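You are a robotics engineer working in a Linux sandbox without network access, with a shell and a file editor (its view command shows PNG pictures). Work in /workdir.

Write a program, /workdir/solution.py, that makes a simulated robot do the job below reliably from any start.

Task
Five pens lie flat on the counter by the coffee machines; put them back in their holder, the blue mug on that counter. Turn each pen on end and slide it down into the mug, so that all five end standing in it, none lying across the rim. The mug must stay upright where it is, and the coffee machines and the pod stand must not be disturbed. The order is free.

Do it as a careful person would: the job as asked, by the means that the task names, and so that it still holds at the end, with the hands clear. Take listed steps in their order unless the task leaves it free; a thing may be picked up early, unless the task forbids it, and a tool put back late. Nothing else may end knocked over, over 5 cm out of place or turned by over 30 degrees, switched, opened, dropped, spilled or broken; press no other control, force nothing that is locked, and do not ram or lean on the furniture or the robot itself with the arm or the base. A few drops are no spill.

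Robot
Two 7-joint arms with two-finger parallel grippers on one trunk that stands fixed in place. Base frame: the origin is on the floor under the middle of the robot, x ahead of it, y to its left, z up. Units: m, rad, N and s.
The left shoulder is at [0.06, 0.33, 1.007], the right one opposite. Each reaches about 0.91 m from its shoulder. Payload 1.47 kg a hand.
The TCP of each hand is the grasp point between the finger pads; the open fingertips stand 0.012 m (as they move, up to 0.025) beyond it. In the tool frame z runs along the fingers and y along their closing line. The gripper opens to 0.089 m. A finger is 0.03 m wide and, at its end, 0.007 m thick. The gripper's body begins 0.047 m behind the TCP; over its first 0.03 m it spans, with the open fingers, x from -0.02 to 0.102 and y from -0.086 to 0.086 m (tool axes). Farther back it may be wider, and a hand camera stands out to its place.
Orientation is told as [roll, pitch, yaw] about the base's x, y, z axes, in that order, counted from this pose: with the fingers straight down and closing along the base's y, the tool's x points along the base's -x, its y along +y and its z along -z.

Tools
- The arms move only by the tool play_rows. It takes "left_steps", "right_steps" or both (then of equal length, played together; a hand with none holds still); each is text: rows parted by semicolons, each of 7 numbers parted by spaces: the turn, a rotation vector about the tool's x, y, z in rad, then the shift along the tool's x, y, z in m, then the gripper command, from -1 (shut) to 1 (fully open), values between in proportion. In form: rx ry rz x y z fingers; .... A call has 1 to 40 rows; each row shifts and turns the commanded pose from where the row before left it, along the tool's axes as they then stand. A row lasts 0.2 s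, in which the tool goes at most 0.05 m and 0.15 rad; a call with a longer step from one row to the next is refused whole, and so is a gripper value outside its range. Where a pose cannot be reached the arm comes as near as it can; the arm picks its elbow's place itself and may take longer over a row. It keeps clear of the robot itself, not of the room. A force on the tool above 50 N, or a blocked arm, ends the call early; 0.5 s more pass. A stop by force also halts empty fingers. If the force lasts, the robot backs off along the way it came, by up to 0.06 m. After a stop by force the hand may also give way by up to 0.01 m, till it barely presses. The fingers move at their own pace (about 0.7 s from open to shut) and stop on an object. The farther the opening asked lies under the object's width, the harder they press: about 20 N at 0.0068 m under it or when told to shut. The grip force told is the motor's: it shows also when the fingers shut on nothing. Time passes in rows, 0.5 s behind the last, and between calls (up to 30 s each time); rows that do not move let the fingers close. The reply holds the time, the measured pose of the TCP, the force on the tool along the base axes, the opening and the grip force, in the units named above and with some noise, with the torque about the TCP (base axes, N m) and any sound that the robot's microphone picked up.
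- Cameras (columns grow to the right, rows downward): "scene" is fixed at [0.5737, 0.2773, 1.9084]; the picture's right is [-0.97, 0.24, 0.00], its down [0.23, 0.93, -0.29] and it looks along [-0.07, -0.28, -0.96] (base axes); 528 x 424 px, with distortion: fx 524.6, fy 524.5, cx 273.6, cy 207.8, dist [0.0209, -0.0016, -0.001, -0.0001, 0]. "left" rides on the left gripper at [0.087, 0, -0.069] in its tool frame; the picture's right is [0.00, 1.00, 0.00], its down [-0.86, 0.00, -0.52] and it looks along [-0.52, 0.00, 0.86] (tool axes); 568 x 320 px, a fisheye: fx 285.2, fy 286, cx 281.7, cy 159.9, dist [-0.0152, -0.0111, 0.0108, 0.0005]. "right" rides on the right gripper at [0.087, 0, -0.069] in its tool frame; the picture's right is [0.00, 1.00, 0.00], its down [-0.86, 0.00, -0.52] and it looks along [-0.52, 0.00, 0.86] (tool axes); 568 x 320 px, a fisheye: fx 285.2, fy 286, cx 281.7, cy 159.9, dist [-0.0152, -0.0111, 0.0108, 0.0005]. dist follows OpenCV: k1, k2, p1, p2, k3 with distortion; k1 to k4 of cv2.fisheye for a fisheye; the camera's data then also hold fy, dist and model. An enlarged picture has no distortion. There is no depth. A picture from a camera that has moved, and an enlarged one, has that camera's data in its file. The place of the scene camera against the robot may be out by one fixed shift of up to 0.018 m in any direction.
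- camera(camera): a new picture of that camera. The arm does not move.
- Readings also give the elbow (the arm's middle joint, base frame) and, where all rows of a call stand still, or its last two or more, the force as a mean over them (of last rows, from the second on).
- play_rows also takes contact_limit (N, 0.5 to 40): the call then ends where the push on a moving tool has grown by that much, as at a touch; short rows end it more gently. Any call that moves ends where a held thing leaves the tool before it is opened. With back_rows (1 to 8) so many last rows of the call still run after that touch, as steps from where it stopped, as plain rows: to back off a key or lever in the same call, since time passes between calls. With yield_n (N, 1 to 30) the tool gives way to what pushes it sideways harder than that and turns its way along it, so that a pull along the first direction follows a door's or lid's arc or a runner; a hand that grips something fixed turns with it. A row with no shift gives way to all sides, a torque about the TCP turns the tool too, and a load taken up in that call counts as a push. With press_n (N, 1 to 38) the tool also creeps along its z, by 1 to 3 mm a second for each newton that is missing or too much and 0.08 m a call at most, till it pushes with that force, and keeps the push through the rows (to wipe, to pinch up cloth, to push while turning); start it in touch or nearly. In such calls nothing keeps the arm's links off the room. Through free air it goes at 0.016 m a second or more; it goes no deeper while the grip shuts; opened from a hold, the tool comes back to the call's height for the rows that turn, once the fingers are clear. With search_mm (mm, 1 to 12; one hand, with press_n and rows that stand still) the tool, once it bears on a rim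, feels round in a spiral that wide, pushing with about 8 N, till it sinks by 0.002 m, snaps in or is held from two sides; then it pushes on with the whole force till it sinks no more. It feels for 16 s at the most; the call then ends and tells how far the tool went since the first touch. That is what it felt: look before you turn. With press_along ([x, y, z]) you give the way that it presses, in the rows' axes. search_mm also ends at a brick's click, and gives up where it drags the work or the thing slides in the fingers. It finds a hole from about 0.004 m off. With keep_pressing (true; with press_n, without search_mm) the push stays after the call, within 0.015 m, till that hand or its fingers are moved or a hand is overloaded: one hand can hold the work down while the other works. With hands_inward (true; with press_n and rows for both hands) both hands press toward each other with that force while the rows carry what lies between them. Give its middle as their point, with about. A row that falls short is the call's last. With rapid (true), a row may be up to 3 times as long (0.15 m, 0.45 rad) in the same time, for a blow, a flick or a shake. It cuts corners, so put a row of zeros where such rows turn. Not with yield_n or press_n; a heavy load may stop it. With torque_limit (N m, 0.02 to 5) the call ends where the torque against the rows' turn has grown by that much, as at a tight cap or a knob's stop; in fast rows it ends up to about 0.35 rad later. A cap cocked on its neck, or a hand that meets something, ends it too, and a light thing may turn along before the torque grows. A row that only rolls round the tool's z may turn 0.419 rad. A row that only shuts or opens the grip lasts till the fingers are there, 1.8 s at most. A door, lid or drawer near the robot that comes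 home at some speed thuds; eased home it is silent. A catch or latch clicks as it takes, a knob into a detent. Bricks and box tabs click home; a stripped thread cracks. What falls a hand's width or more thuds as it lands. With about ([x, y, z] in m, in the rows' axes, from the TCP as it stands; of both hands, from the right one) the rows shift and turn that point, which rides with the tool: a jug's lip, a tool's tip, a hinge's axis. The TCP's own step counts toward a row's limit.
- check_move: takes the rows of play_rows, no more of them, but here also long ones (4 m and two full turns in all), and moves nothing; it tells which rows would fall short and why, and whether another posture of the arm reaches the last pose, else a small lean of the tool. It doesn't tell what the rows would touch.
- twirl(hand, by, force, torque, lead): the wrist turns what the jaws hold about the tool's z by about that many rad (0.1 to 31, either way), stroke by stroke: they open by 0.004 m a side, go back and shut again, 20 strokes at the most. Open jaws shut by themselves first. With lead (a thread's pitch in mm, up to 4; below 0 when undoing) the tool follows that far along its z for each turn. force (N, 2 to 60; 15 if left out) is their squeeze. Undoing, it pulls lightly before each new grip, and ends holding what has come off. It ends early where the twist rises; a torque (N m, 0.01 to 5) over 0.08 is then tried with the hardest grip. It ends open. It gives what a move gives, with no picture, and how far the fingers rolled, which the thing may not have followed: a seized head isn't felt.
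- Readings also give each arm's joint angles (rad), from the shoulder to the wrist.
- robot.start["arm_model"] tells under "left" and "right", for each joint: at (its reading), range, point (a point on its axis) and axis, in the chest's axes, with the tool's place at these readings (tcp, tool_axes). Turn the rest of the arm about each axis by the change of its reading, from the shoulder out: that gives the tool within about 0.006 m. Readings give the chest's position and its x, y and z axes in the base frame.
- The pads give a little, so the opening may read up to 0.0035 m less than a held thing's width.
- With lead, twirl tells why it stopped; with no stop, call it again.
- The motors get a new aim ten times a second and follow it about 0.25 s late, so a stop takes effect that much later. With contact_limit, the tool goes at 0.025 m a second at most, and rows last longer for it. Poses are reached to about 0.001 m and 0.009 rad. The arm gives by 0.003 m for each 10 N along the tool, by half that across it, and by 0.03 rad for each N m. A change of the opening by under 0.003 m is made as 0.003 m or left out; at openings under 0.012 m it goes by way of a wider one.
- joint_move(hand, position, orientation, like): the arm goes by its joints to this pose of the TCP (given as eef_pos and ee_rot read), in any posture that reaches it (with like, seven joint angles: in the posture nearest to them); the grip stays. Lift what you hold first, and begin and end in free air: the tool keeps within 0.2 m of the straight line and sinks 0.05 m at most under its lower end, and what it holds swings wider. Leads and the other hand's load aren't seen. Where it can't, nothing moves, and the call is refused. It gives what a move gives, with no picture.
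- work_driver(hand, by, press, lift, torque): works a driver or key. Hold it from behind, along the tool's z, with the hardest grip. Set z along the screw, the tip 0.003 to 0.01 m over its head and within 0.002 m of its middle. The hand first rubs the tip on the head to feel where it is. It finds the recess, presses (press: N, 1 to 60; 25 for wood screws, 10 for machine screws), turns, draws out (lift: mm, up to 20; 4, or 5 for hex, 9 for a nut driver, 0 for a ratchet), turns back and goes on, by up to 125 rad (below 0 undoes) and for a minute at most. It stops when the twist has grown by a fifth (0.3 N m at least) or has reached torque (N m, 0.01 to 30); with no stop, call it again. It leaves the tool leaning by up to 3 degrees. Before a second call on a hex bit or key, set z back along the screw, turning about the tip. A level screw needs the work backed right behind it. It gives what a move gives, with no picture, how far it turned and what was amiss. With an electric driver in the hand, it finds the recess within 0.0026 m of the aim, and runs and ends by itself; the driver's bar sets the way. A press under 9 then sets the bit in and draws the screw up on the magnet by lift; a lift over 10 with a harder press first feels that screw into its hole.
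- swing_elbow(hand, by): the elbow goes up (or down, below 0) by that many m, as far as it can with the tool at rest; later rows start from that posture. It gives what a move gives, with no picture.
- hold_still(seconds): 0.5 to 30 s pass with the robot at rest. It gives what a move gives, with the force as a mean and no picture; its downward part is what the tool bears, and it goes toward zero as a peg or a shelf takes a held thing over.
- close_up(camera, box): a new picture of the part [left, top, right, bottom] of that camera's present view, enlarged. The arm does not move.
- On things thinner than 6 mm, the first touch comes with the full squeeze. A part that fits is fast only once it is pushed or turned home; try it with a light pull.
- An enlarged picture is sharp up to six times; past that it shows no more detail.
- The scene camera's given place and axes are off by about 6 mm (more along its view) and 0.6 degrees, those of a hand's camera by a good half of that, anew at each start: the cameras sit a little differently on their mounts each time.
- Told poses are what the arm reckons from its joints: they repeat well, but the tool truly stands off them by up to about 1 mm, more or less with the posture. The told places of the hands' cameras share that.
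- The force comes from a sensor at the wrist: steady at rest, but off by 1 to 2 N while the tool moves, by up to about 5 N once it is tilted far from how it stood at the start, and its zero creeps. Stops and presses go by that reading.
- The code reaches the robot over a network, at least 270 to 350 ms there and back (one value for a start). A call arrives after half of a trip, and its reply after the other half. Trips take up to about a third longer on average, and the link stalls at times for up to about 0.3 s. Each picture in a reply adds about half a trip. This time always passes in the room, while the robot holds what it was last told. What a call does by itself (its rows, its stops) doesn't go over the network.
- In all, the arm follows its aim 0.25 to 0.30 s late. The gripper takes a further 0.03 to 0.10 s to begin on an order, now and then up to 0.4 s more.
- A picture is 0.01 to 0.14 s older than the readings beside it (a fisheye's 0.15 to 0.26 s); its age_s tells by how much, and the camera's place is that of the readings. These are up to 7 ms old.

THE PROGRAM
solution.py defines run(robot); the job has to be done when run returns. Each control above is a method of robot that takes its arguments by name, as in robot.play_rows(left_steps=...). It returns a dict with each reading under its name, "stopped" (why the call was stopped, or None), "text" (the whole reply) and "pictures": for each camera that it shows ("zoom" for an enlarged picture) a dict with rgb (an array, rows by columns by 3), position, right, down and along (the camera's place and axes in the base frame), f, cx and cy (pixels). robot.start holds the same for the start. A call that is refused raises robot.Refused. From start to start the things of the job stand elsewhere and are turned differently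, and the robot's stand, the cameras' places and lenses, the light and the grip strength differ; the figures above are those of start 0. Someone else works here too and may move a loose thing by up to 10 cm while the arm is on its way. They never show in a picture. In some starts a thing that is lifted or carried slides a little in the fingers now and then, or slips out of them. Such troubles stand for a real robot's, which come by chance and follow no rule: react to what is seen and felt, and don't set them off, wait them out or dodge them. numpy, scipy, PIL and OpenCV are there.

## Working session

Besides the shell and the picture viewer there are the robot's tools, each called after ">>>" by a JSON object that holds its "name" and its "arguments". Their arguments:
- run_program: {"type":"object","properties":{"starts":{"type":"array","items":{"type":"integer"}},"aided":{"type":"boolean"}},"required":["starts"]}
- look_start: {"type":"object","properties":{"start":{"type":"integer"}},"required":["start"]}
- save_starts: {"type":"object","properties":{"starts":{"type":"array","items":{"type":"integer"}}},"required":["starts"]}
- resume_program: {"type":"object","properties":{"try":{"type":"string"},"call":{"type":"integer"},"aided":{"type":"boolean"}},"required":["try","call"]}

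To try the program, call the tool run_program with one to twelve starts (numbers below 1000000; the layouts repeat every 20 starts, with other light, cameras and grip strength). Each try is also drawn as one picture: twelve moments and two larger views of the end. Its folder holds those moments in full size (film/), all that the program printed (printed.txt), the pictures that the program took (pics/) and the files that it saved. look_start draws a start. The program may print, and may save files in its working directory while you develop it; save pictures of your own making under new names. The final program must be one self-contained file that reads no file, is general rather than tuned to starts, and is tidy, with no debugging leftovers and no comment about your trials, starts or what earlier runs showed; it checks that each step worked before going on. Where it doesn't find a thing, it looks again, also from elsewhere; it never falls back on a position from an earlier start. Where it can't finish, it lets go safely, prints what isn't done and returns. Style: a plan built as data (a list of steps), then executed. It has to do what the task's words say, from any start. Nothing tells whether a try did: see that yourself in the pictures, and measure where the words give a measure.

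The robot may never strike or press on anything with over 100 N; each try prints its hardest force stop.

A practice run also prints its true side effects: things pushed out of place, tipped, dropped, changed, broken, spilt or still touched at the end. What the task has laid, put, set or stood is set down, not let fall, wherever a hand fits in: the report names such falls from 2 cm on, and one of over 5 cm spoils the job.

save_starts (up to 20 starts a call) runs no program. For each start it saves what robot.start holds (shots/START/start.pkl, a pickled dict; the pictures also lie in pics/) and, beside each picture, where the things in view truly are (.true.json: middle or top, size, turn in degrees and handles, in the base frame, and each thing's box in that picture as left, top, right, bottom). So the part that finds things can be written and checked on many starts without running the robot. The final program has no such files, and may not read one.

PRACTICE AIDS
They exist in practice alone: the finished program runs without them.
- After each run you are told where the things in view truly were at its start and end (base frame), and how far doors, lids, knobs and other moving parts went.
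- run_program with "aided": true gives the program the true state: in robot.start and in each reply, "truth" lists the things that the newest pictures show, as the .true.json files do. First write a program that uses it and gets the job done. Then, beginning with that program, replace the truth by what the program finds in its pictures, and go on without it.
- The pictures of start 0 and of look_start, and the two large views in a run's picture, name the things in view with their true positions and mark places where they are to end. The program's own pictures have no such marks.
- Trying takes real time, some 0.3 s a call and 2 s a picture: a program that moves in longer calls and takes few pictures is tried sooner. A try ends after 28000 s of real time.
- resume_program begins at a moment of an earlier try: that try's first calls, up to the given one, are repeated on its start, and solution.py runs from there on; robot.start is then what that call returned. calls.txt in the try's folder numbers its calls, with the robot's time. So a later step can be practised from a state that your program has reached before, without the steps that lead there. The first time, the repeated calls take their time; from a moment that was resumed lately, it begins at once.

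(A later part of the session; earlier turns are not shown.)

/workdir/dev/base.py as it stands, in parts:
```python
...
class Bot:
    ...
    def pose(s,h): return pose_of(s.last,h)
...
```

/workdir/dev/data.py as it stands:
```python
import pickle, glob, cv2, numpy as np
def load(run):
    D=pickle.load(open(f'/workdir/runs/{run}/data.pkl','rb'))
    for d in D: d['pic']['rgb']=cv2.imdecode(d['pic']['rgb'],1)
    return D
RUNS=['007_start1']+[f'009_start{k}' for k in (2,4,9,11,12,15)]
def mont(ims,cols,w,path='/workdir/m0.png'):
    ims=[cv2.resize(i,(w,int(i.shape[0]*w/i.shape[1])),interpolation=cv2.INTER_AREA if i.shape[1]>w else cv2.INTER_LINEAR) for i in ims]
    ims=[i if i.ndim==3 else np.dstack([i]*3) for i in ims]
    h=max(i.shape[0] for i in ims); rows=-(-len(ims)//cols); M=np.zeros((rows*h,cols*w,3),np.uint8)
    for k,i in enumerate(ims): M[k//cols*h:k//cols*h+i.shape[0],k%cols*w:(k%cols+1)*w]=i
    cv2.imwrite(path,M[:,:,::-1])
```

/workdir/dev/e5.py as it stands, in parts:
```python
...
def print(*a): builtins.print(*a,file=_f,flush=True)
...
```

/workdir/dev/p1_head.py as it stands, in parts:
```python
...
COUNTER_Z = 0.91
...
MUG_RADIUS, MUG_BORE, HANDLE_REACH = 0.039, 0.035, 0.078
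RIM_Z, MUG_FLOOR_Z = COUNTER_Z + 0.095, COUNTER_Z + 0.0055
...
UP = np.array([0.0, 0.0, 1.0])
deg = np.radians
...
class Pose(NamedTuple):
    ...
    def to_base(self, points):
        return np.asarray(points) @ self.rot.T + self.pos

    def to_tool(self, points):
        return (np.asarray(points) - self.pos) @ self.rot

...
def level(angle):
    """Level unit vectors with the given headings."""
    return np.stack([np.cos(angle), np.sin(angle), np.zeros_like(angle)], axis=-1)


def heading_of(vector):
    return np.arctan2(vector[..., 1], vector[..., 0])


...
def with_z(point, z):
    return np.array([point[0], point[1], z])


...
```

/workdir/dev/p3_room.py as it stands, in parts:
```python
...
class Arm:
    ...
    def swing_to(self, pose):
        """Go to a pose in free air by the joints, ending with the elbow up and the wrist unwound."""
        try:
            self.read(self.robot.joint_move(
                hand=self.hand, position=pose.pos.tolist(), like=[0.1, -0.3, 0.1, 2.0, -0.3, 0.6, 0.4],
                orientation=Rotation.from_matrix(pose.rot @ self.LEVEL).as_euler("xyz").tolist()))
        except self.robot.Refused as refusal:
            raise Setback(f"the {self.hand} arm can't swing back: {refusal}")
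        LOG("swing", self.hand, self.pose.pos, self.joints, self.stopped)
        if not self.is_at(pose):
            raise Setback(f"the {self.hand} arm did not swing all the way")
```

View /workdir/m0.png

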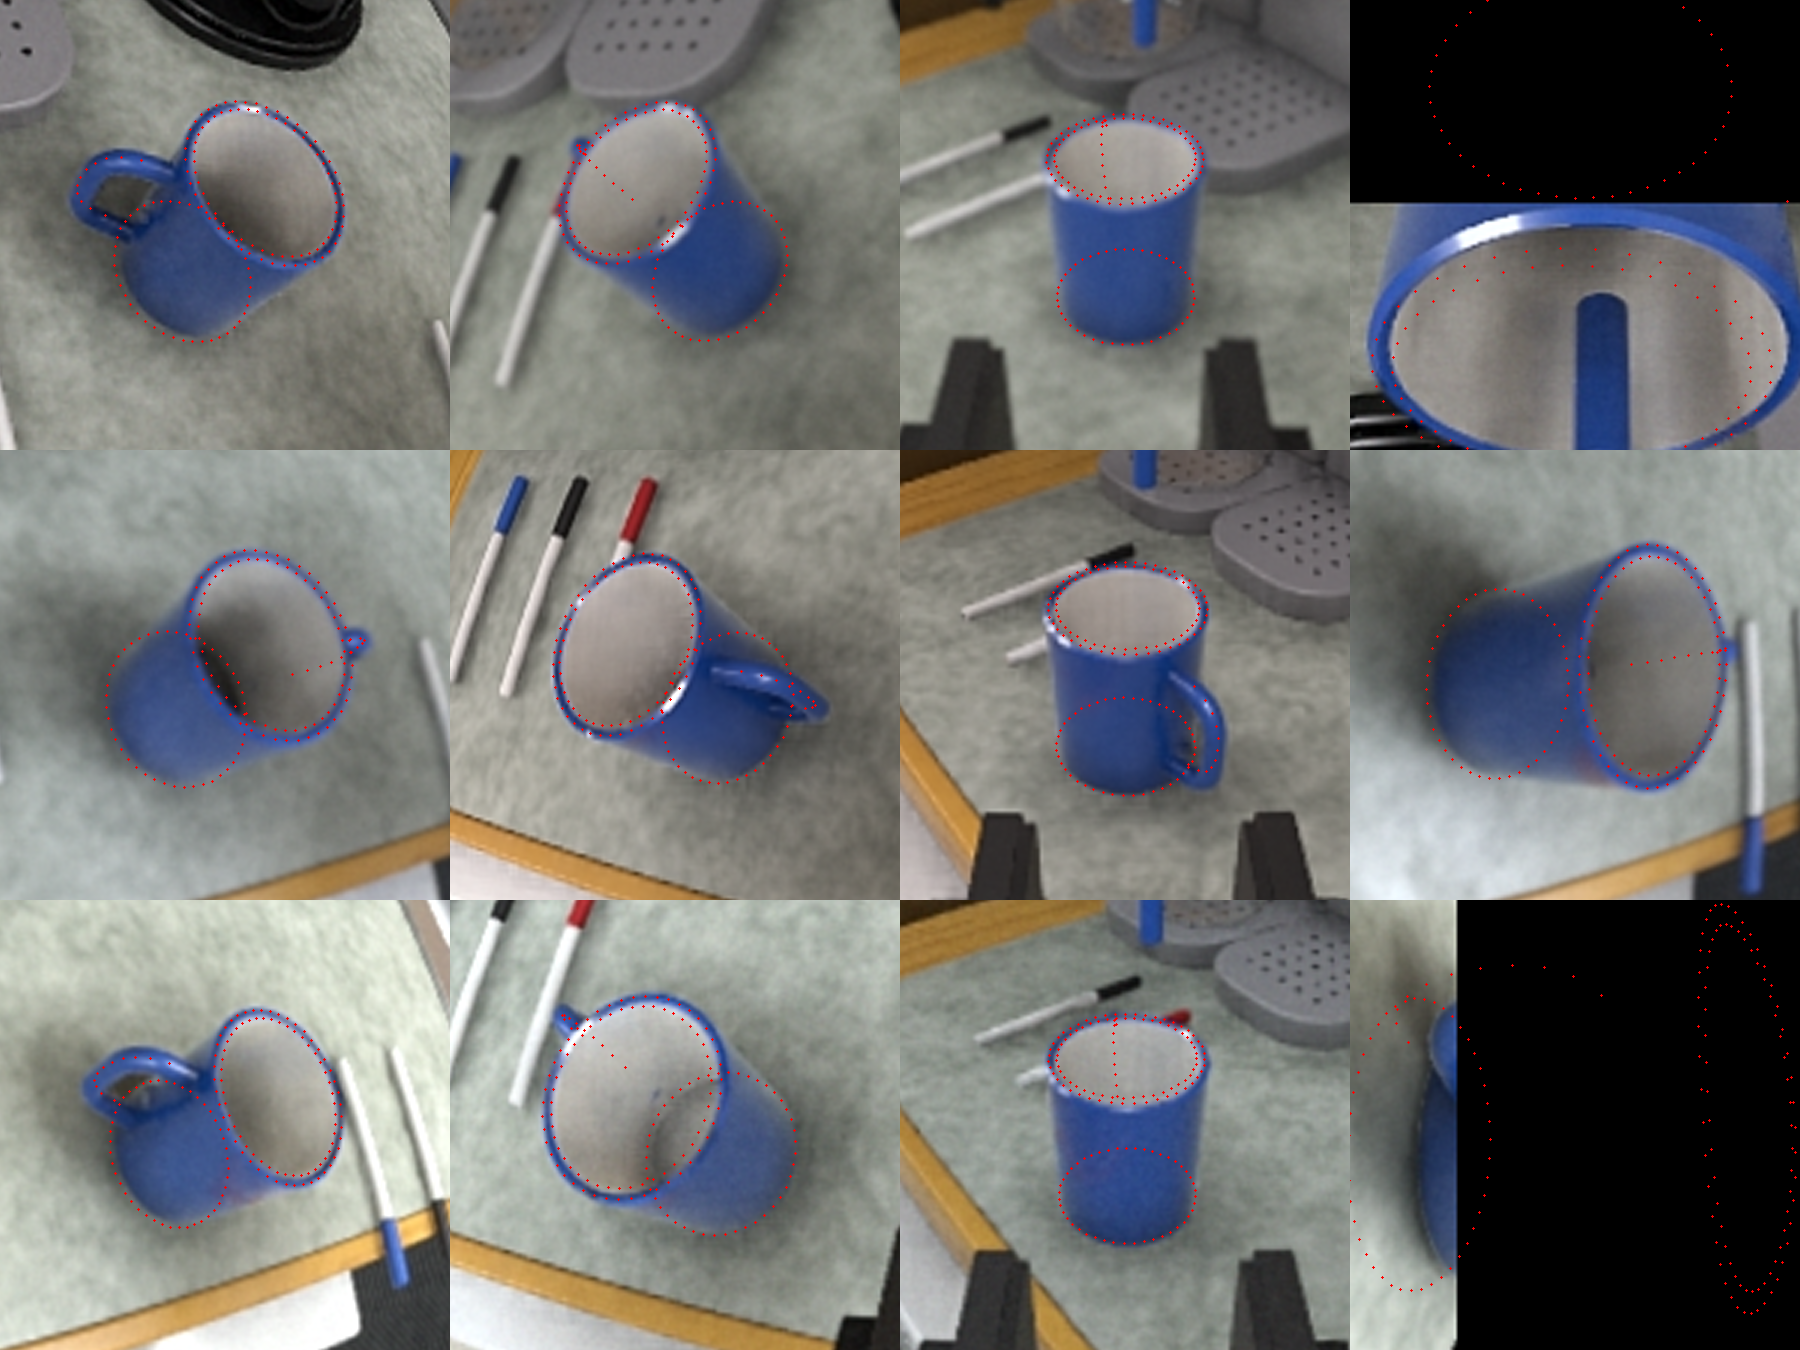

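```bash
cd /workdir/dev; cat > p2_see.py <<'E'
# ---------------------------------------------------------------- seeing

class Mug(NamedTuple):
    middle: np.ndarray      # a point of its axis, at height zero
    handle: float           # the heading of its handle


class View:
    """One picture, freed of its camera's colour cast, to be read at points of the room."""

    def __init__(self, picture):
        self.camera = picture
        self.eye = np.array(picture["position"], float)
        self.axes = np.array([picture[name] for name in ("right", "down", "along")], float)
        rgb = picture["rgb"].astype(np.float32)
        pale = rgb.min(axis=2)
        grey = np.median(rgb[pale >= np.percentile(pale, 60)], axis=0)
        self.colours = cv2.GaussianBlur(rgb / grey, (0, 0), 0.6)

    def pixels(self, points):
        x, y, z = np.moveaxis(((points - self.eye) @ self.axes.T).astype(np.float32), -1, 0)
        off_axis = np.hypot(x, y) + 1e-9
        k = self.camera.get("dist", np.zeros(4))
        if self.camera.get("model") == "fisheye":
            radius, terms = np.arctan2(off_axis, z), k[:4]
        else:
            radius, terms = off_axis / np.maximum(z, 1e-3), k[:2]
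        scale = radius * np.polyval(np.float32([*terms[::-1], 1]), radius ** 2) / off_axis
        return np.stack([self.camera["cx"] + self.camera["f"] * scale * x,
                         self.camera["cy"] + self.camera.get("fy", self.camera["f"]) * scale * y], axis=-1)

    def hide(self, points):
        """Blank out the part of the picture that a convex body covers."""
        mask = np.zeros(self.colours.shape[:2], np.uint8)
        cv2.fillConvexPoly(mask, cv2.convexHull(np.int32(self.pixels(points).round())), 1)
        self.colours[mask > 0] = np.nan

    def read(self, points):
        """The colours at rows of points; not a number where nothing can be seen."""
        return cv2.remap(self.colours, np.float32(self.pixels(points)), None, cv2.INTER_LINEAR,
                         borderMode=cv2.BORDER_CONSTANT, borderValue=(np.nan,) * 3)

    def blueness(self, points):
        """About 1 on the mug's glaze and 0 on grey things."""
        red, green, blue = np.moveaxis(self.read(points), -1, 0)
        return np.clip((blue - np.maximum(red, green)) / (0.15 * blue + 0.2), 0, 1.2)


def grid(xs, ys, z):
    return np.stack(np.meshgrid(xs, ys, [z], indexing="ij"), axis=-1)[:, :, 0]


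def around(value, reach, step):
    return value + step * np.arange(-round(reach / step), round(reach / step) + 1)


def mug_match(view, middles, margin):
    """For a mug at each of these places: how much bluer its outline is inside than outside."""
    sight = view.eye - with_z(middles.mean(axis=0), RIM_Z)
    facing = heading_of(view.eye - middles)[:, None]
    ring, near, far = np.arange(0, 360, 10), np.arange(-60, 61, 10), np.arange(90, 271, 10)
    sides = np.tile([-85, 85], 8)
    heights = np.repeat(np.linspace(COUNTER_Z + 0.02, RIM_Z - 0.01, 8), 2)

    def blue(radius, angles, z):
        return view.blueness(middles[:, None] + radius * level(facing + deg(angles)) + np.multiply.outer(z, UP))

    wall = (MUG_RADIUS + MUG_BORE) / 2
    contrasts = np.hstack([
        blue(MUG_BORE + margin, near, RIM_Z) - blue(MUG_BORE - margin, near, RIM_Z),
        blue(wall, far, RIM_Z) - (blue(MUG_BORE - margin, far, RIM_Z) + blue(MUG_RADIUS + margin, far, RIM_Z)) / 2,
        blue(MUG_RADIUS - margin, sides, heights) - blue(MUG_RADIUS + margin, sides, heights)])
    return np.nansum(contrasts, axis=1) / contrasts.shape[1]


def locate_mug(view, near, reach):
    """Where this view shows the mug's axis, or None."""
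    for margin, step in ((0.007, 0.005), (0.004, 0.0015), (0.0025, 0.0005)):
        middles = grid(around(near[0], reach, step), around(near[1], reach, step), 0).reshape(-1, 3)
        near, reach = middles[mug_match(view, middles, margin).argmax()], 2 * step
    return near, mug_match(view, near[None], 0.004)[0]


def handle_line(middle, heading):
    """Points along the mug's handle."""
    bend = deg(np.linspace(-80, 80, 11))[:, None]
    reach = MUG_RADIUS + (HANDLE_REACH - MUG_RADIUS - 0.005) * np.cos(bend) ** 0.5
    return middle + reach * level(heading) + (COUNTER_Z + 0.054 + 0.026 * np.sin(bend)) * UP
E
cat > t_mug.py <<'E'
exec(open('p1_head.py').read()); exec(open('p2_see.py').read())
from data import *
import time, collections
E=collections.defaultdict(list)
for r in RUNS:
    D=load(r)
    for d in D:
        m=[o for o in d['truth'] if 'blue mug' in o['name']]
        if not m or d['tag'] in('low','gripped','over'): continue
        key=(d['tag'],d['cam'])
        c=with_z(np.array(m[0]['centre'])-0.0195*level(deg(m[0]['yaw'])),0)
        p,s=locate_mug(View(d['pic']),*((c,0.02) if d['tag']=='entered' else (np.array([0.7,0,0]),0.25)))
        E[key].append((r,*(p-c)[:2]*1000,s))
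for k,v in E.items():
    print(k)
    print('    ',' | '.join('%s %.1f %.1f (%.1f) s%.2f'%(r[9:],*np.mean([x[1:3] for x in v if x[0]==r],0),np.ptp([x[1:3] for x in v if x[0]==r],axis=0).max(),min(x[3] for x in v if x[0]==r)) for r in RUNS if any(x[0]==r for x in v)))
E
python3 t_mug.py
```

```text
('survey', 'scene')
     1 -7.6 -1.3 (1.0) s0.53 | 2 15.5 -12.7 (0.5) s0.59 | 4 -5.0 -2.4 (1.0) s0.40 | 9 -14.9 10.2 (1.0) s0.49 | 11 2.1 -1.4 (1.0) s0.32 | 12 -10.2 4.2 (1.5) s0.49 | 15 -10.0 10.3 (69.5) s0.19
('survey', 'left')
     1 -4.3 -1.7 (0.0) s0.79 | 2 -4.0 -6.2 (0.0) s0.79 | 4 1.5 -2.4 (0.0) s0.65 | 9 6.3 -0.5 (0.0) s0.63 | 11 -3.0 -1.5 (0.0) s0.82 | 12 1.3 -3.5 (0.0) s0.69 | 15 -3.1 4.8 (0.0) s0.87
('survey', 'right')
     1 -1.8 3.8 (0.0) s0.63 | 2 -2.5 -3.2 (0.0) s0.76 | 4 3.0 4.1 (0.0) s0.66 | 9 1.8 2.5 (0.0) s0.69 | 11 -2.5 -7.0 (0.0) s0.82 | 12 -1.7 1.5 (0.0) s0.77 | 15 0.4 1.3 (0.0) s0.73
('hover', 'left')
     1 -3.7 -1.4 (3.0) s0.68 | 2 -5.5 -8.9 (0.5) s0.66 | 4 14.0 10.4 (52.5) s0.14 | 9 7.5 0.5 (1.0) s0.30 | 11 -3.0 -1.5 (1.0) s0.77 | 12 -1.3 -3.5 (1.5) s0.64 | 15 -3.2 3.7 (7.5) s0.76
('lifted', 'left')
     1 -4.0 -1.1 (0.5) s0.73 | 2 -5.7 -5.9 (0.5) s0.66 | 4 0.3 -2.1 (0.5) s0.72 | 9 6.5 -1.5 (0.5) s0.60 | 11 -3.0 -1.3 (0.5) s0.75 | 12 -1.2 -0.2 (2.0) s0.70 | 15 -1.8 3.4 (0.5) s0.74
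('watch', 'right')
     1 -1.3 -3.7 (0.0) s0.58 | 2 -2.5 -2.4 (0.5) s0.68 | 4 3.5 5.6 (0.0) s0.67 | 9 2.8 5.0 (0.0) s0.66 | 11 3.5 -7.0 (0.0) s0.66 | 12 -2.8 2.0 (1.0) s0.62 | 15 0.6 3.6 (0.5) s0.60
('entered', 'left')
     1 3.1 -0.2 (1.5) s0.48 | 2 -1.7 4.0 (0.5) s0.44 | 4 2.2 1.3 (0.5) s0.53 | 9 -4.3 5.3 (0.5) s0.49 | 11 4.3 -4.0 (2.0) s0.35 | 12 1.0 -1.7 (2.0) s0.28 | 15 10.5 -1.6 (5.5) s0.38
('after', 'left')
     1 -4.6 -1.0 (3.0) s0.58 | 2 -4.1 -6.2 (0.5) s0.67 | 4 0.5 -1.5 (3.5) s0.60 | 9 6.0 -4.2 (7.0) s0.62 | 11 -2.9 -1.4 (1.0) s0.68 | 12 0.0 -0.7 (7.5) s0.54 | 15 -3.0 4.6 (1.0) s0.70
('after', 'right')
     1 -1.4 -1.3 (8.5) s0.54 | 2 -2.5 -2.7 (0.0) s0.65 | 4 3.4 4.7 (2.5) s0.51 | 9 2.0 3.8 (2.5) s0.62 | 11 3.5 -7.0 (0.0) s0.63 | 12 -2.2 1.4 (2.0) s0.58 | 15 0.6 2.9 (1.5) s0.56
('hover', 'right')
     1 -3.0 6.0 (1.5) s0.58 | 4 3.5 4.8 (1.5) s0.58 | 9 1.5 3.3 (0.5) s0.70 | 12 -2.2 0.2 (1.0) s0.54 | 15 0.9 1.8 (0.0) s0.65
('lifted', 'right')
     1 -4.8 2.3 (0.0) s0.48 | 4 0.5 4.1 (0.0) s0.48 | 9 -0.2 2.0 (0.0) s0.58 | 12 -0.9 1.0 (0.5) s0.54
('watch', 'left')
     1 -4.3 1.8 (0.0) s0.63 | 4 -0.5 0.6 (0.0) s0.67 | 9 5.8 -7.7 (0.5) s0.67 | 12 -0.9 3.2 (0.5) s0.58
('entered', 'right')
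     1 5.0 -1.5 (0.0) s0.38 | 4 -3.0 1.2 (0.5) s0.61 | 9 -3.3 -0.5 (0.5) s0.53 | 12 1.3 -0.5 (0.5) s0.66
```

```bash
cd /workdir/dev; cat > t_f.py <<'E'
exec(open('p1_head.py').read()); exec(open('p2_see.py').read())
from data import *
LEVEL=np.diag([-1.,1,-1])
ims=[]
for k in (0,2,5,7):
  S=pickle.load(open(f'../shots/{k}/start.pkl','rb'))
  for h in ('left','right'):
    P=Pose(np.array(S[h+'_eef_pos']),Rotation.from_euler('xyz',S[h+'_ee_rot']).as_matrix()@LEVEL); w=S[h+'_gripper_width']
    v=View(S['pictures'][h]); print(w,P.to_tool(v.eye))
    x0,y0=130,170
    im=cv2.warpAffine(S['pictures'][h]['rgb'],np.float32([[3,0,-3*x0],[0,3,-3*y0]]),(930,450),flags=cv2.INTER_CUBIC)
    im=np.uint8(255*(im/255)**0.7)
    pts=[(x,s*(w/2+y),z) for s in (1,-1) for x in (0.015,-0.015) for y in (0,0.007) for z in (0.012,0.0,-0.012)]
    for q in v.pixels(P.to_base(pts)): cv2.circle(im,(int(3*(q[0]-x0)),int(3*(q[1]-y0))),2,(255,0,0),-1)
    ims.append(im)
mont(ims,2,930)
E
python3 t_f.py
```

```text
0.0887 [ 0.08720751 -0.0004     -0.06903869]
0.0887 [ 0.08599843 -0.000872   -0.0697    ]
0.0888 [ 0.08699943 -0.000374   -0.069     ]
0.0888 [ 0.08639823 -0.0009728  -0.0697    ]
0.0887 [ 0.08676163  0.0006     -0.06927366]
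0.0887 [ 0.0875  0.     -0.0694]
0.0888 [ 0.08709891 -0.0004355  -0.0691    ]
0.0888 [ 0.08646143 -0.00086125 -0.06937492]
```

View /workdir/m0.png

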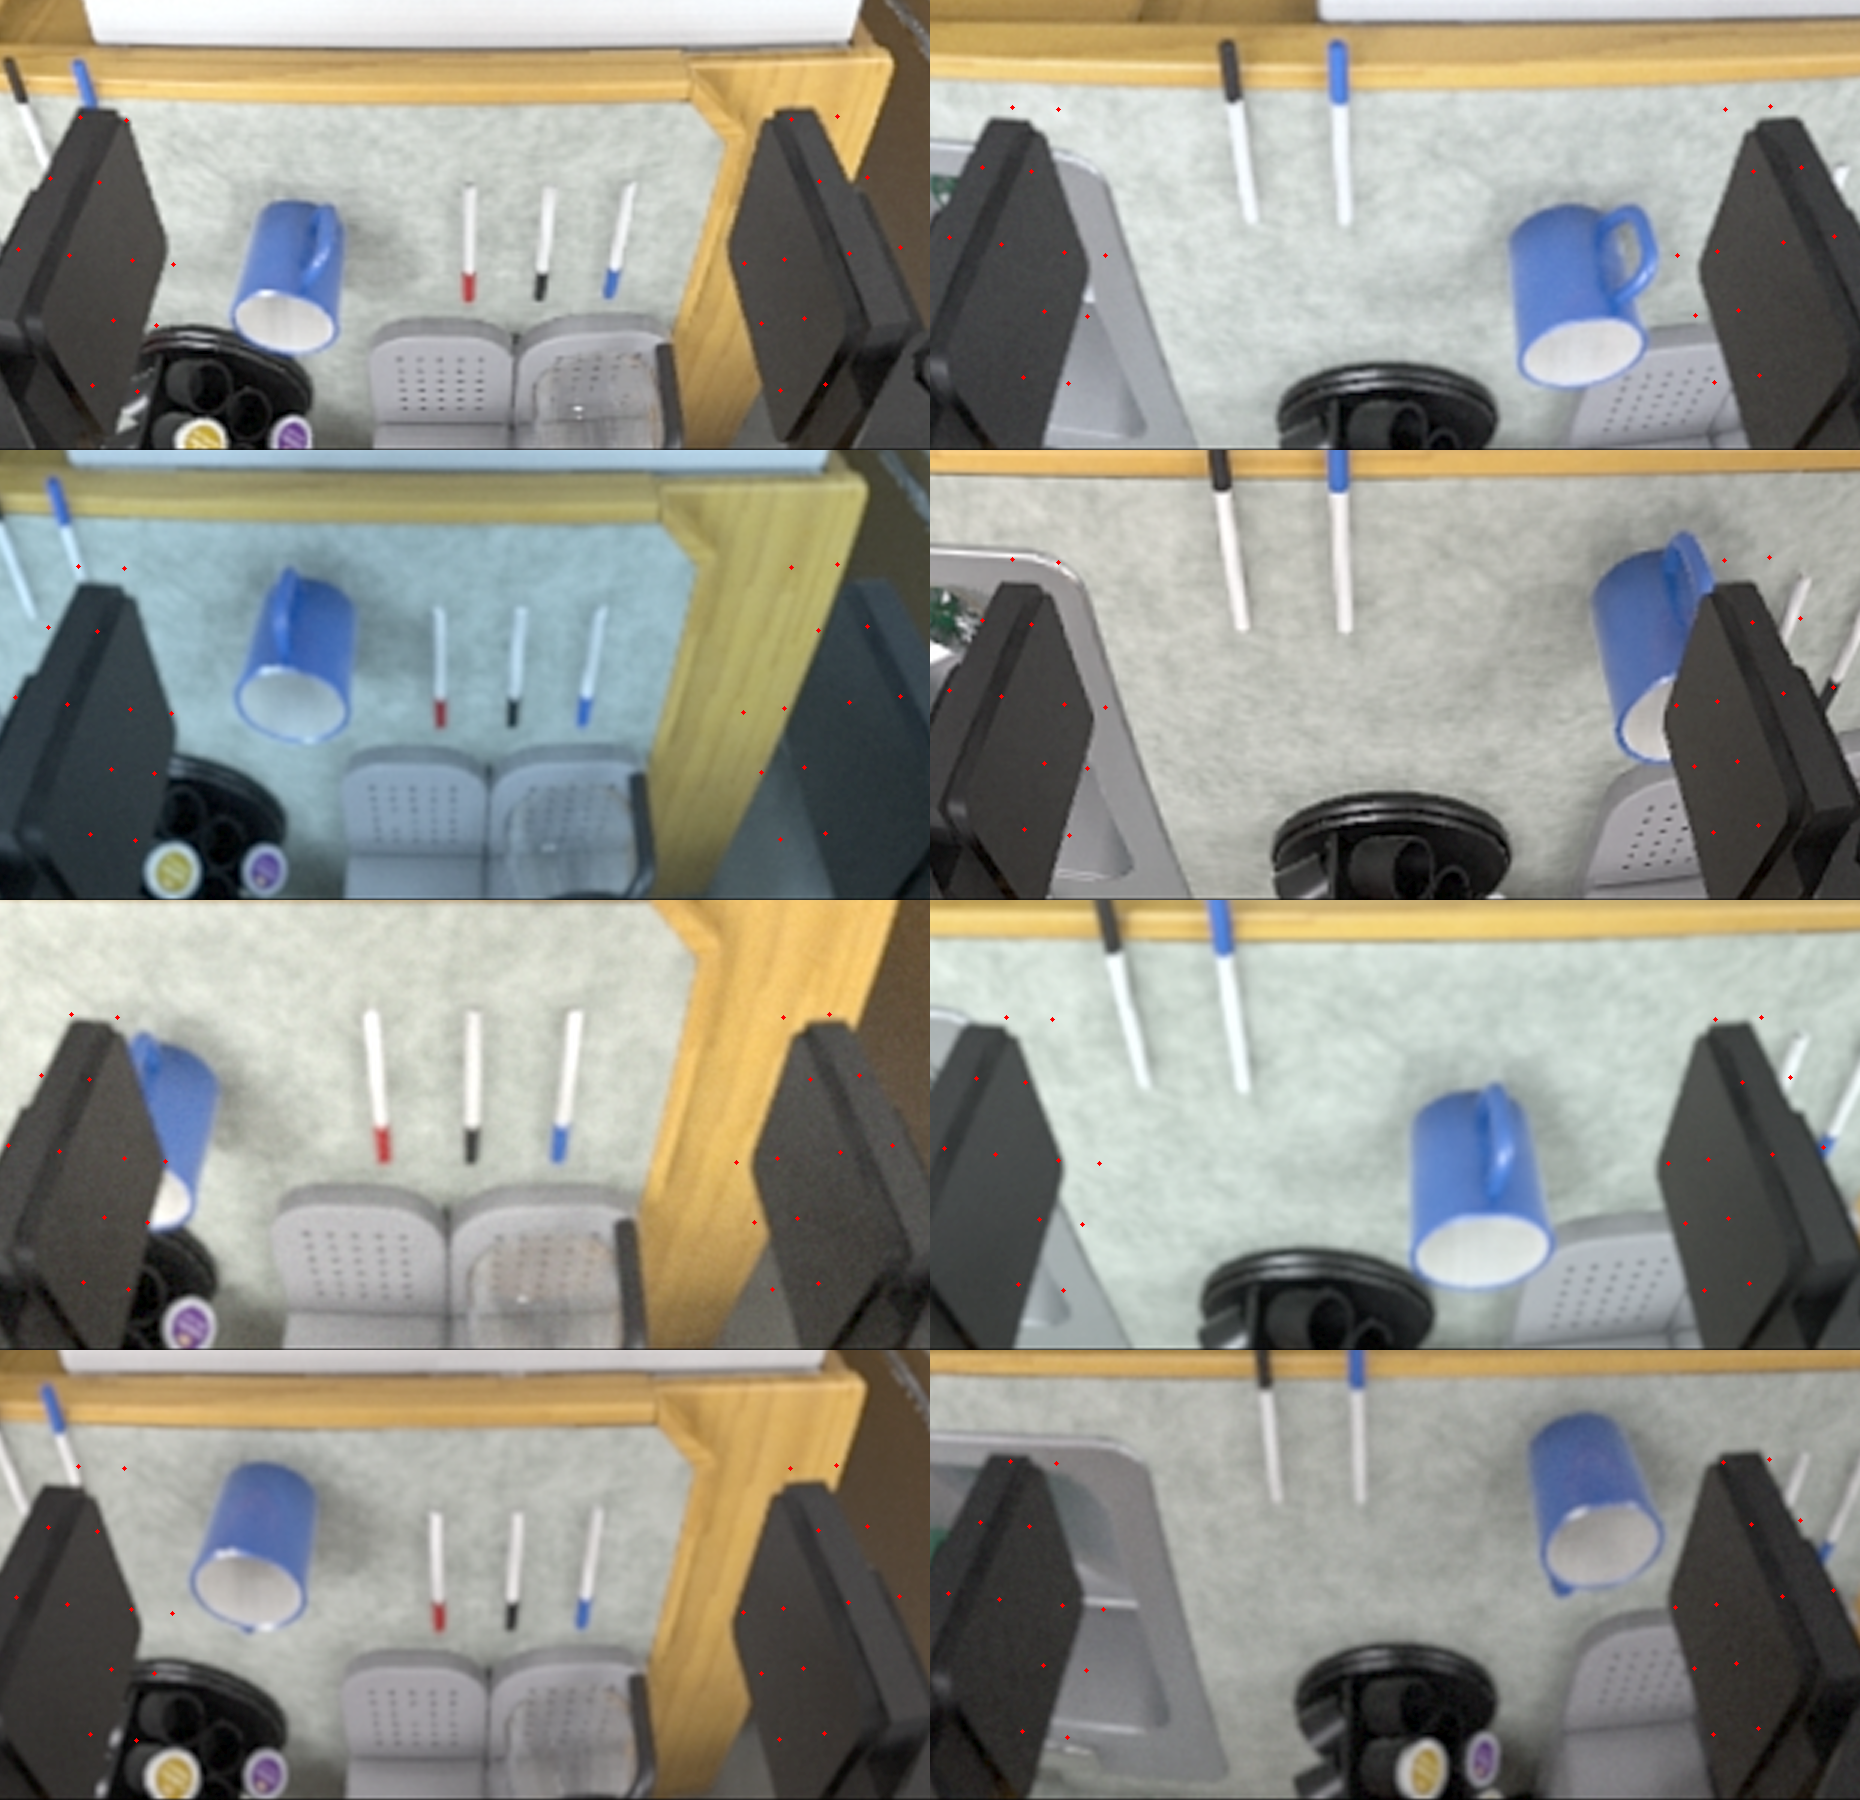

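```bash
cd /workdir/dev; cat > t_f2.py <<'E'
exec(open('p1_head.py').read()); exec(open('p2_see.py').read())
from data import *
import collections
LEVEL=np.diag([-1.,1,-1])
def mount_error(view,pose,width,Z=0.011,Y=0.0,X=0.015,T=0.007):
    outline=np.array([(X,T,-0.002),(X,T,Z),(X,0,Z),(-X,0,Z),(-X,0,-0.012)])+(0,width/2+Y,0)
    outward=np.array([(0,1,0),(0,0,1),(0,-0.7,0.7),(-0.7,-0.7,0)])
    counts=[6,6,10,8]
    edge=np.vstack([np.linspace(a,b,n+2)[1:-1] for a,b,n in zip(outline,outline[1:],counts)]); out=np.repeat(outward,counts,axis=0)
    edge=np.vstack([edge,edge*(1,-1,1)]); out=np.vstack([out,out*(1,-1,1)])
    best=np.zeros(3)
    for margin,reach,step in((0.0015,0.009,0.001),(0.0006,0.0012,0.0003)):
        errs=np.stack(np.meshgrid(*[around(b,reach,step) for b in best]),-1).reshape(-1,3)
        i,o=[view.read(pose.to_base(edge+s*margin*out-errs[:,None])).mean(-1) for s in(-1,1)]
        sc=np.nan_to_num((o-i)/(o+i+0.1)).mean(1); best=errs[sc.argmax()]
    return best,sc.max()
if __name__=='__main__':
  C={}
  for k in range(20):
    S=pickle.load(open(f'../shots/{k}/start.pkl','rb'))
    for h in ('left','right'):
        P=Pose(np.array(S[h+'_eef_pos']),Rotation.from_euler('xyz',S[h+'_ee_rot']).as_matrix()@LEVEL); w=S[h+'_gripper_width']
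        C[k,h]=mount_error(View(S['pictures'][h]),P,w); print(k,h,np.round(C[k,h][0]*1000,1),round(C[k,h][1],2),end=' | ')
    print()
  A=np.array([c[0] for c in C.values()]); print(A.mean(0),A.std(0))
  pickle.dump(C,open('calib.pkl','wb'))
  E=collections.defaultdict(list)
  for r in RUNS:
    D=load(r)
    for d in D:
        m=[o for o in d['truth'] if 'blue mug' in o['name']]
        if not m or d['tag'] in('low','gripped','over','after') or d['cam']=='scene': continue
        key=(d['tag'],d['cam'])
        c=with_z(np.array(m[0]['centre'])-0.0195*level(deg(m[0]['yaw'])),0)
        v=View(d['pic']); v.eye+=d['poses'][d['cam']][1]@(C[int(r[9:]),d['cam']][0]-A.mean(0))
        p,s=locate_mug(v,c,0.02)
        E[key].append((r,*(p-c)[:2]*1000,s))
  for k,v in E.items():
    print(k,' | '.join('%s: %.1f %.1f'%(r[9:],*np.median([x[1:3] for x in v if x[0]==r],0)) for r in RUNS if any(x[0]==r for x in v)))
E
python3 t_f2.py
```

```text
0 left [ 1.3  2.  -4.9] 0.39 | 0 right [-4.  -0.3  6. ] 0.45 | 
1 left [ 1.7 -1.7  2.6] 0.38 | 1 right [ 1. -2.  9.] 0.36 | 
2 left [-3.3 -3.6  6. ] 0.26 | 2 right [2.9 2.  0.4] 0.39 | 
3 left [-1.3 -1.3 -4.7] 0.3 | 3 right [-4.1  1.3  2.4] 0.41 | 
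4 left [ 0. -1.  1.] 0.29 | 4 right [-3.  -0.7  4.3] 0.42 | 
5 left [-1.  -1.   1.3] 0.26 | 5 right [-2.7  4.   3.4] 0.39 | 
6 left [-0.7 -0.4  5. ] 0.4 | 6 right [ 0.3 -1.6 -3. ] 0.35 | 
7 left [-0.4  3.7  3.1] 0.3 | 7 right [-2.   2.3 -0.4] 0.37 | 
8 left [-3.3 -2.3  6.3] 0.32 | 8 right [ 0.7 -0.3  2.3] 0.44 | 
9 left [-2.7 -2.3 -3. ] 0.3 | 9 right [-3.4 -1.   2.7] 0.42 | 
10 left [ 0.  -3.9  1.6] 0.32 | 10 right [-1.3  2.7  0. ] 0.42 | 
11 left [ 1.7 -0.3  2.3] 0.28 | 11 right [ 1.1 -2.7  3.2] 0.43 | 
12 left [-1.3  0.3  7.3] 0.27 | 12 right [0.7 0.7 1.3] 0.34 | 
13 left [-2.3 -1.  -3.1] 0.34 | 13 right [-5.   3.   9.9] 0.41 | 
14 left [ 2.7  2.1 -0.4] 0.27 | 14 right [-3.  -1.4  0.3] 0.43 | 
15 left [ 5.1  0.  -2.4] 0.31 | 15 right [-1.7  3.3 -0.3] 0.37 | 
16 left [1.  0.7 2. ] 0.41 | 16 right [-3.7  0.7  8. ] 0.37 | 
17 left [0.4 2.3 0.3] 0.38 | 17 right [-0.3 -3.4  1. ] 0.38 | 
18 left [ 3.3 -0.7 -5.3] 0.31 | 18 right [ 1.4 -0.7 -3. ] 0.43 | 
19 left [ 1.  -0.3 -2. ] 0.35 | 19 right [ 0.3 -3.3 -0.3] 0.38 | 
[-0.0005975 -0.0001525  0.001505 ] [0.00228959 0.0020601  0.00372833]
('survey', 'left') 1: -1.5 -1.0 | 2: -3.0 -0.5 | 4: 2.0 -2.0 | 9: 2.0 1.0 | 11: -0.5 -2.5 | 12: 2.5 0.5 | 15: 1.0 0.0
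('survey', 'right') 1: 2.0 4.0 | 2: 0.5 -1.5 | 4: 2.5 3.0 | 9: 0.5 1.5 | 11: -1.0 -4.0 | 12: 0.0 1.5 | 15: -1.0 -2.0
('hover', 'left') 1: -1.5 -1.0 | 2: -3.5 -0.8 | 4: 1.5 -2.0 | 9: 2.5 1.3 | 11: -1.0 -2.2 | 12: 1.0 0.5 | 15: 0.5 -1.0
('lifted', 'left') 1: -1.2 -0.7 | 2: -3.8 0.3 | 4: 0.5 -1.5 | 9: 2.2 1.3 | 11: -1.0 -2.0 | 12: 1.5 1.0 | 15: 0.5 -0.8
('watch', 'right') 1: 2.0 4.0 | 2: 2.0 0.0 | 4: 2.5 4.5 | 9: 0.0 2.7 | 11: 3.8 -2.5 | 12: -1.0 3.5 | 15: 1.7 -1.0
('entered', 'left') 1: -0.5 -1.0 | 2: 0.8 0.3 | 4: 1.0 1.0 | 9: -0.7 1.5 | 11: 0.5 -1.8 | 12: 0.5 1.5 | 15: 2.5 -0.2
('hover', 'right') 1: 1.2 4.0 | 4: 2.5 2.7 | 9: 0.0 1.3 | 12: -0.5 0.0 | 15: -1.0 -1.2
('lifted', 'right') 1: 0.5 3.0 | 4: 1.5 3.0 | 9: -0.5 1.0 | 12: 0.2 0.8
('watch', 'left') 1: -0.5 -1.0 | 4: 0.5 0.5 | 9: 3.8 -0.8 | 12: 1.0 0.5
('entered', 'right') 1: 0.5 0.5 | 4: 0.5 1.5 | 9: 1.5 0.0 | 12: -0.7 0.3
```

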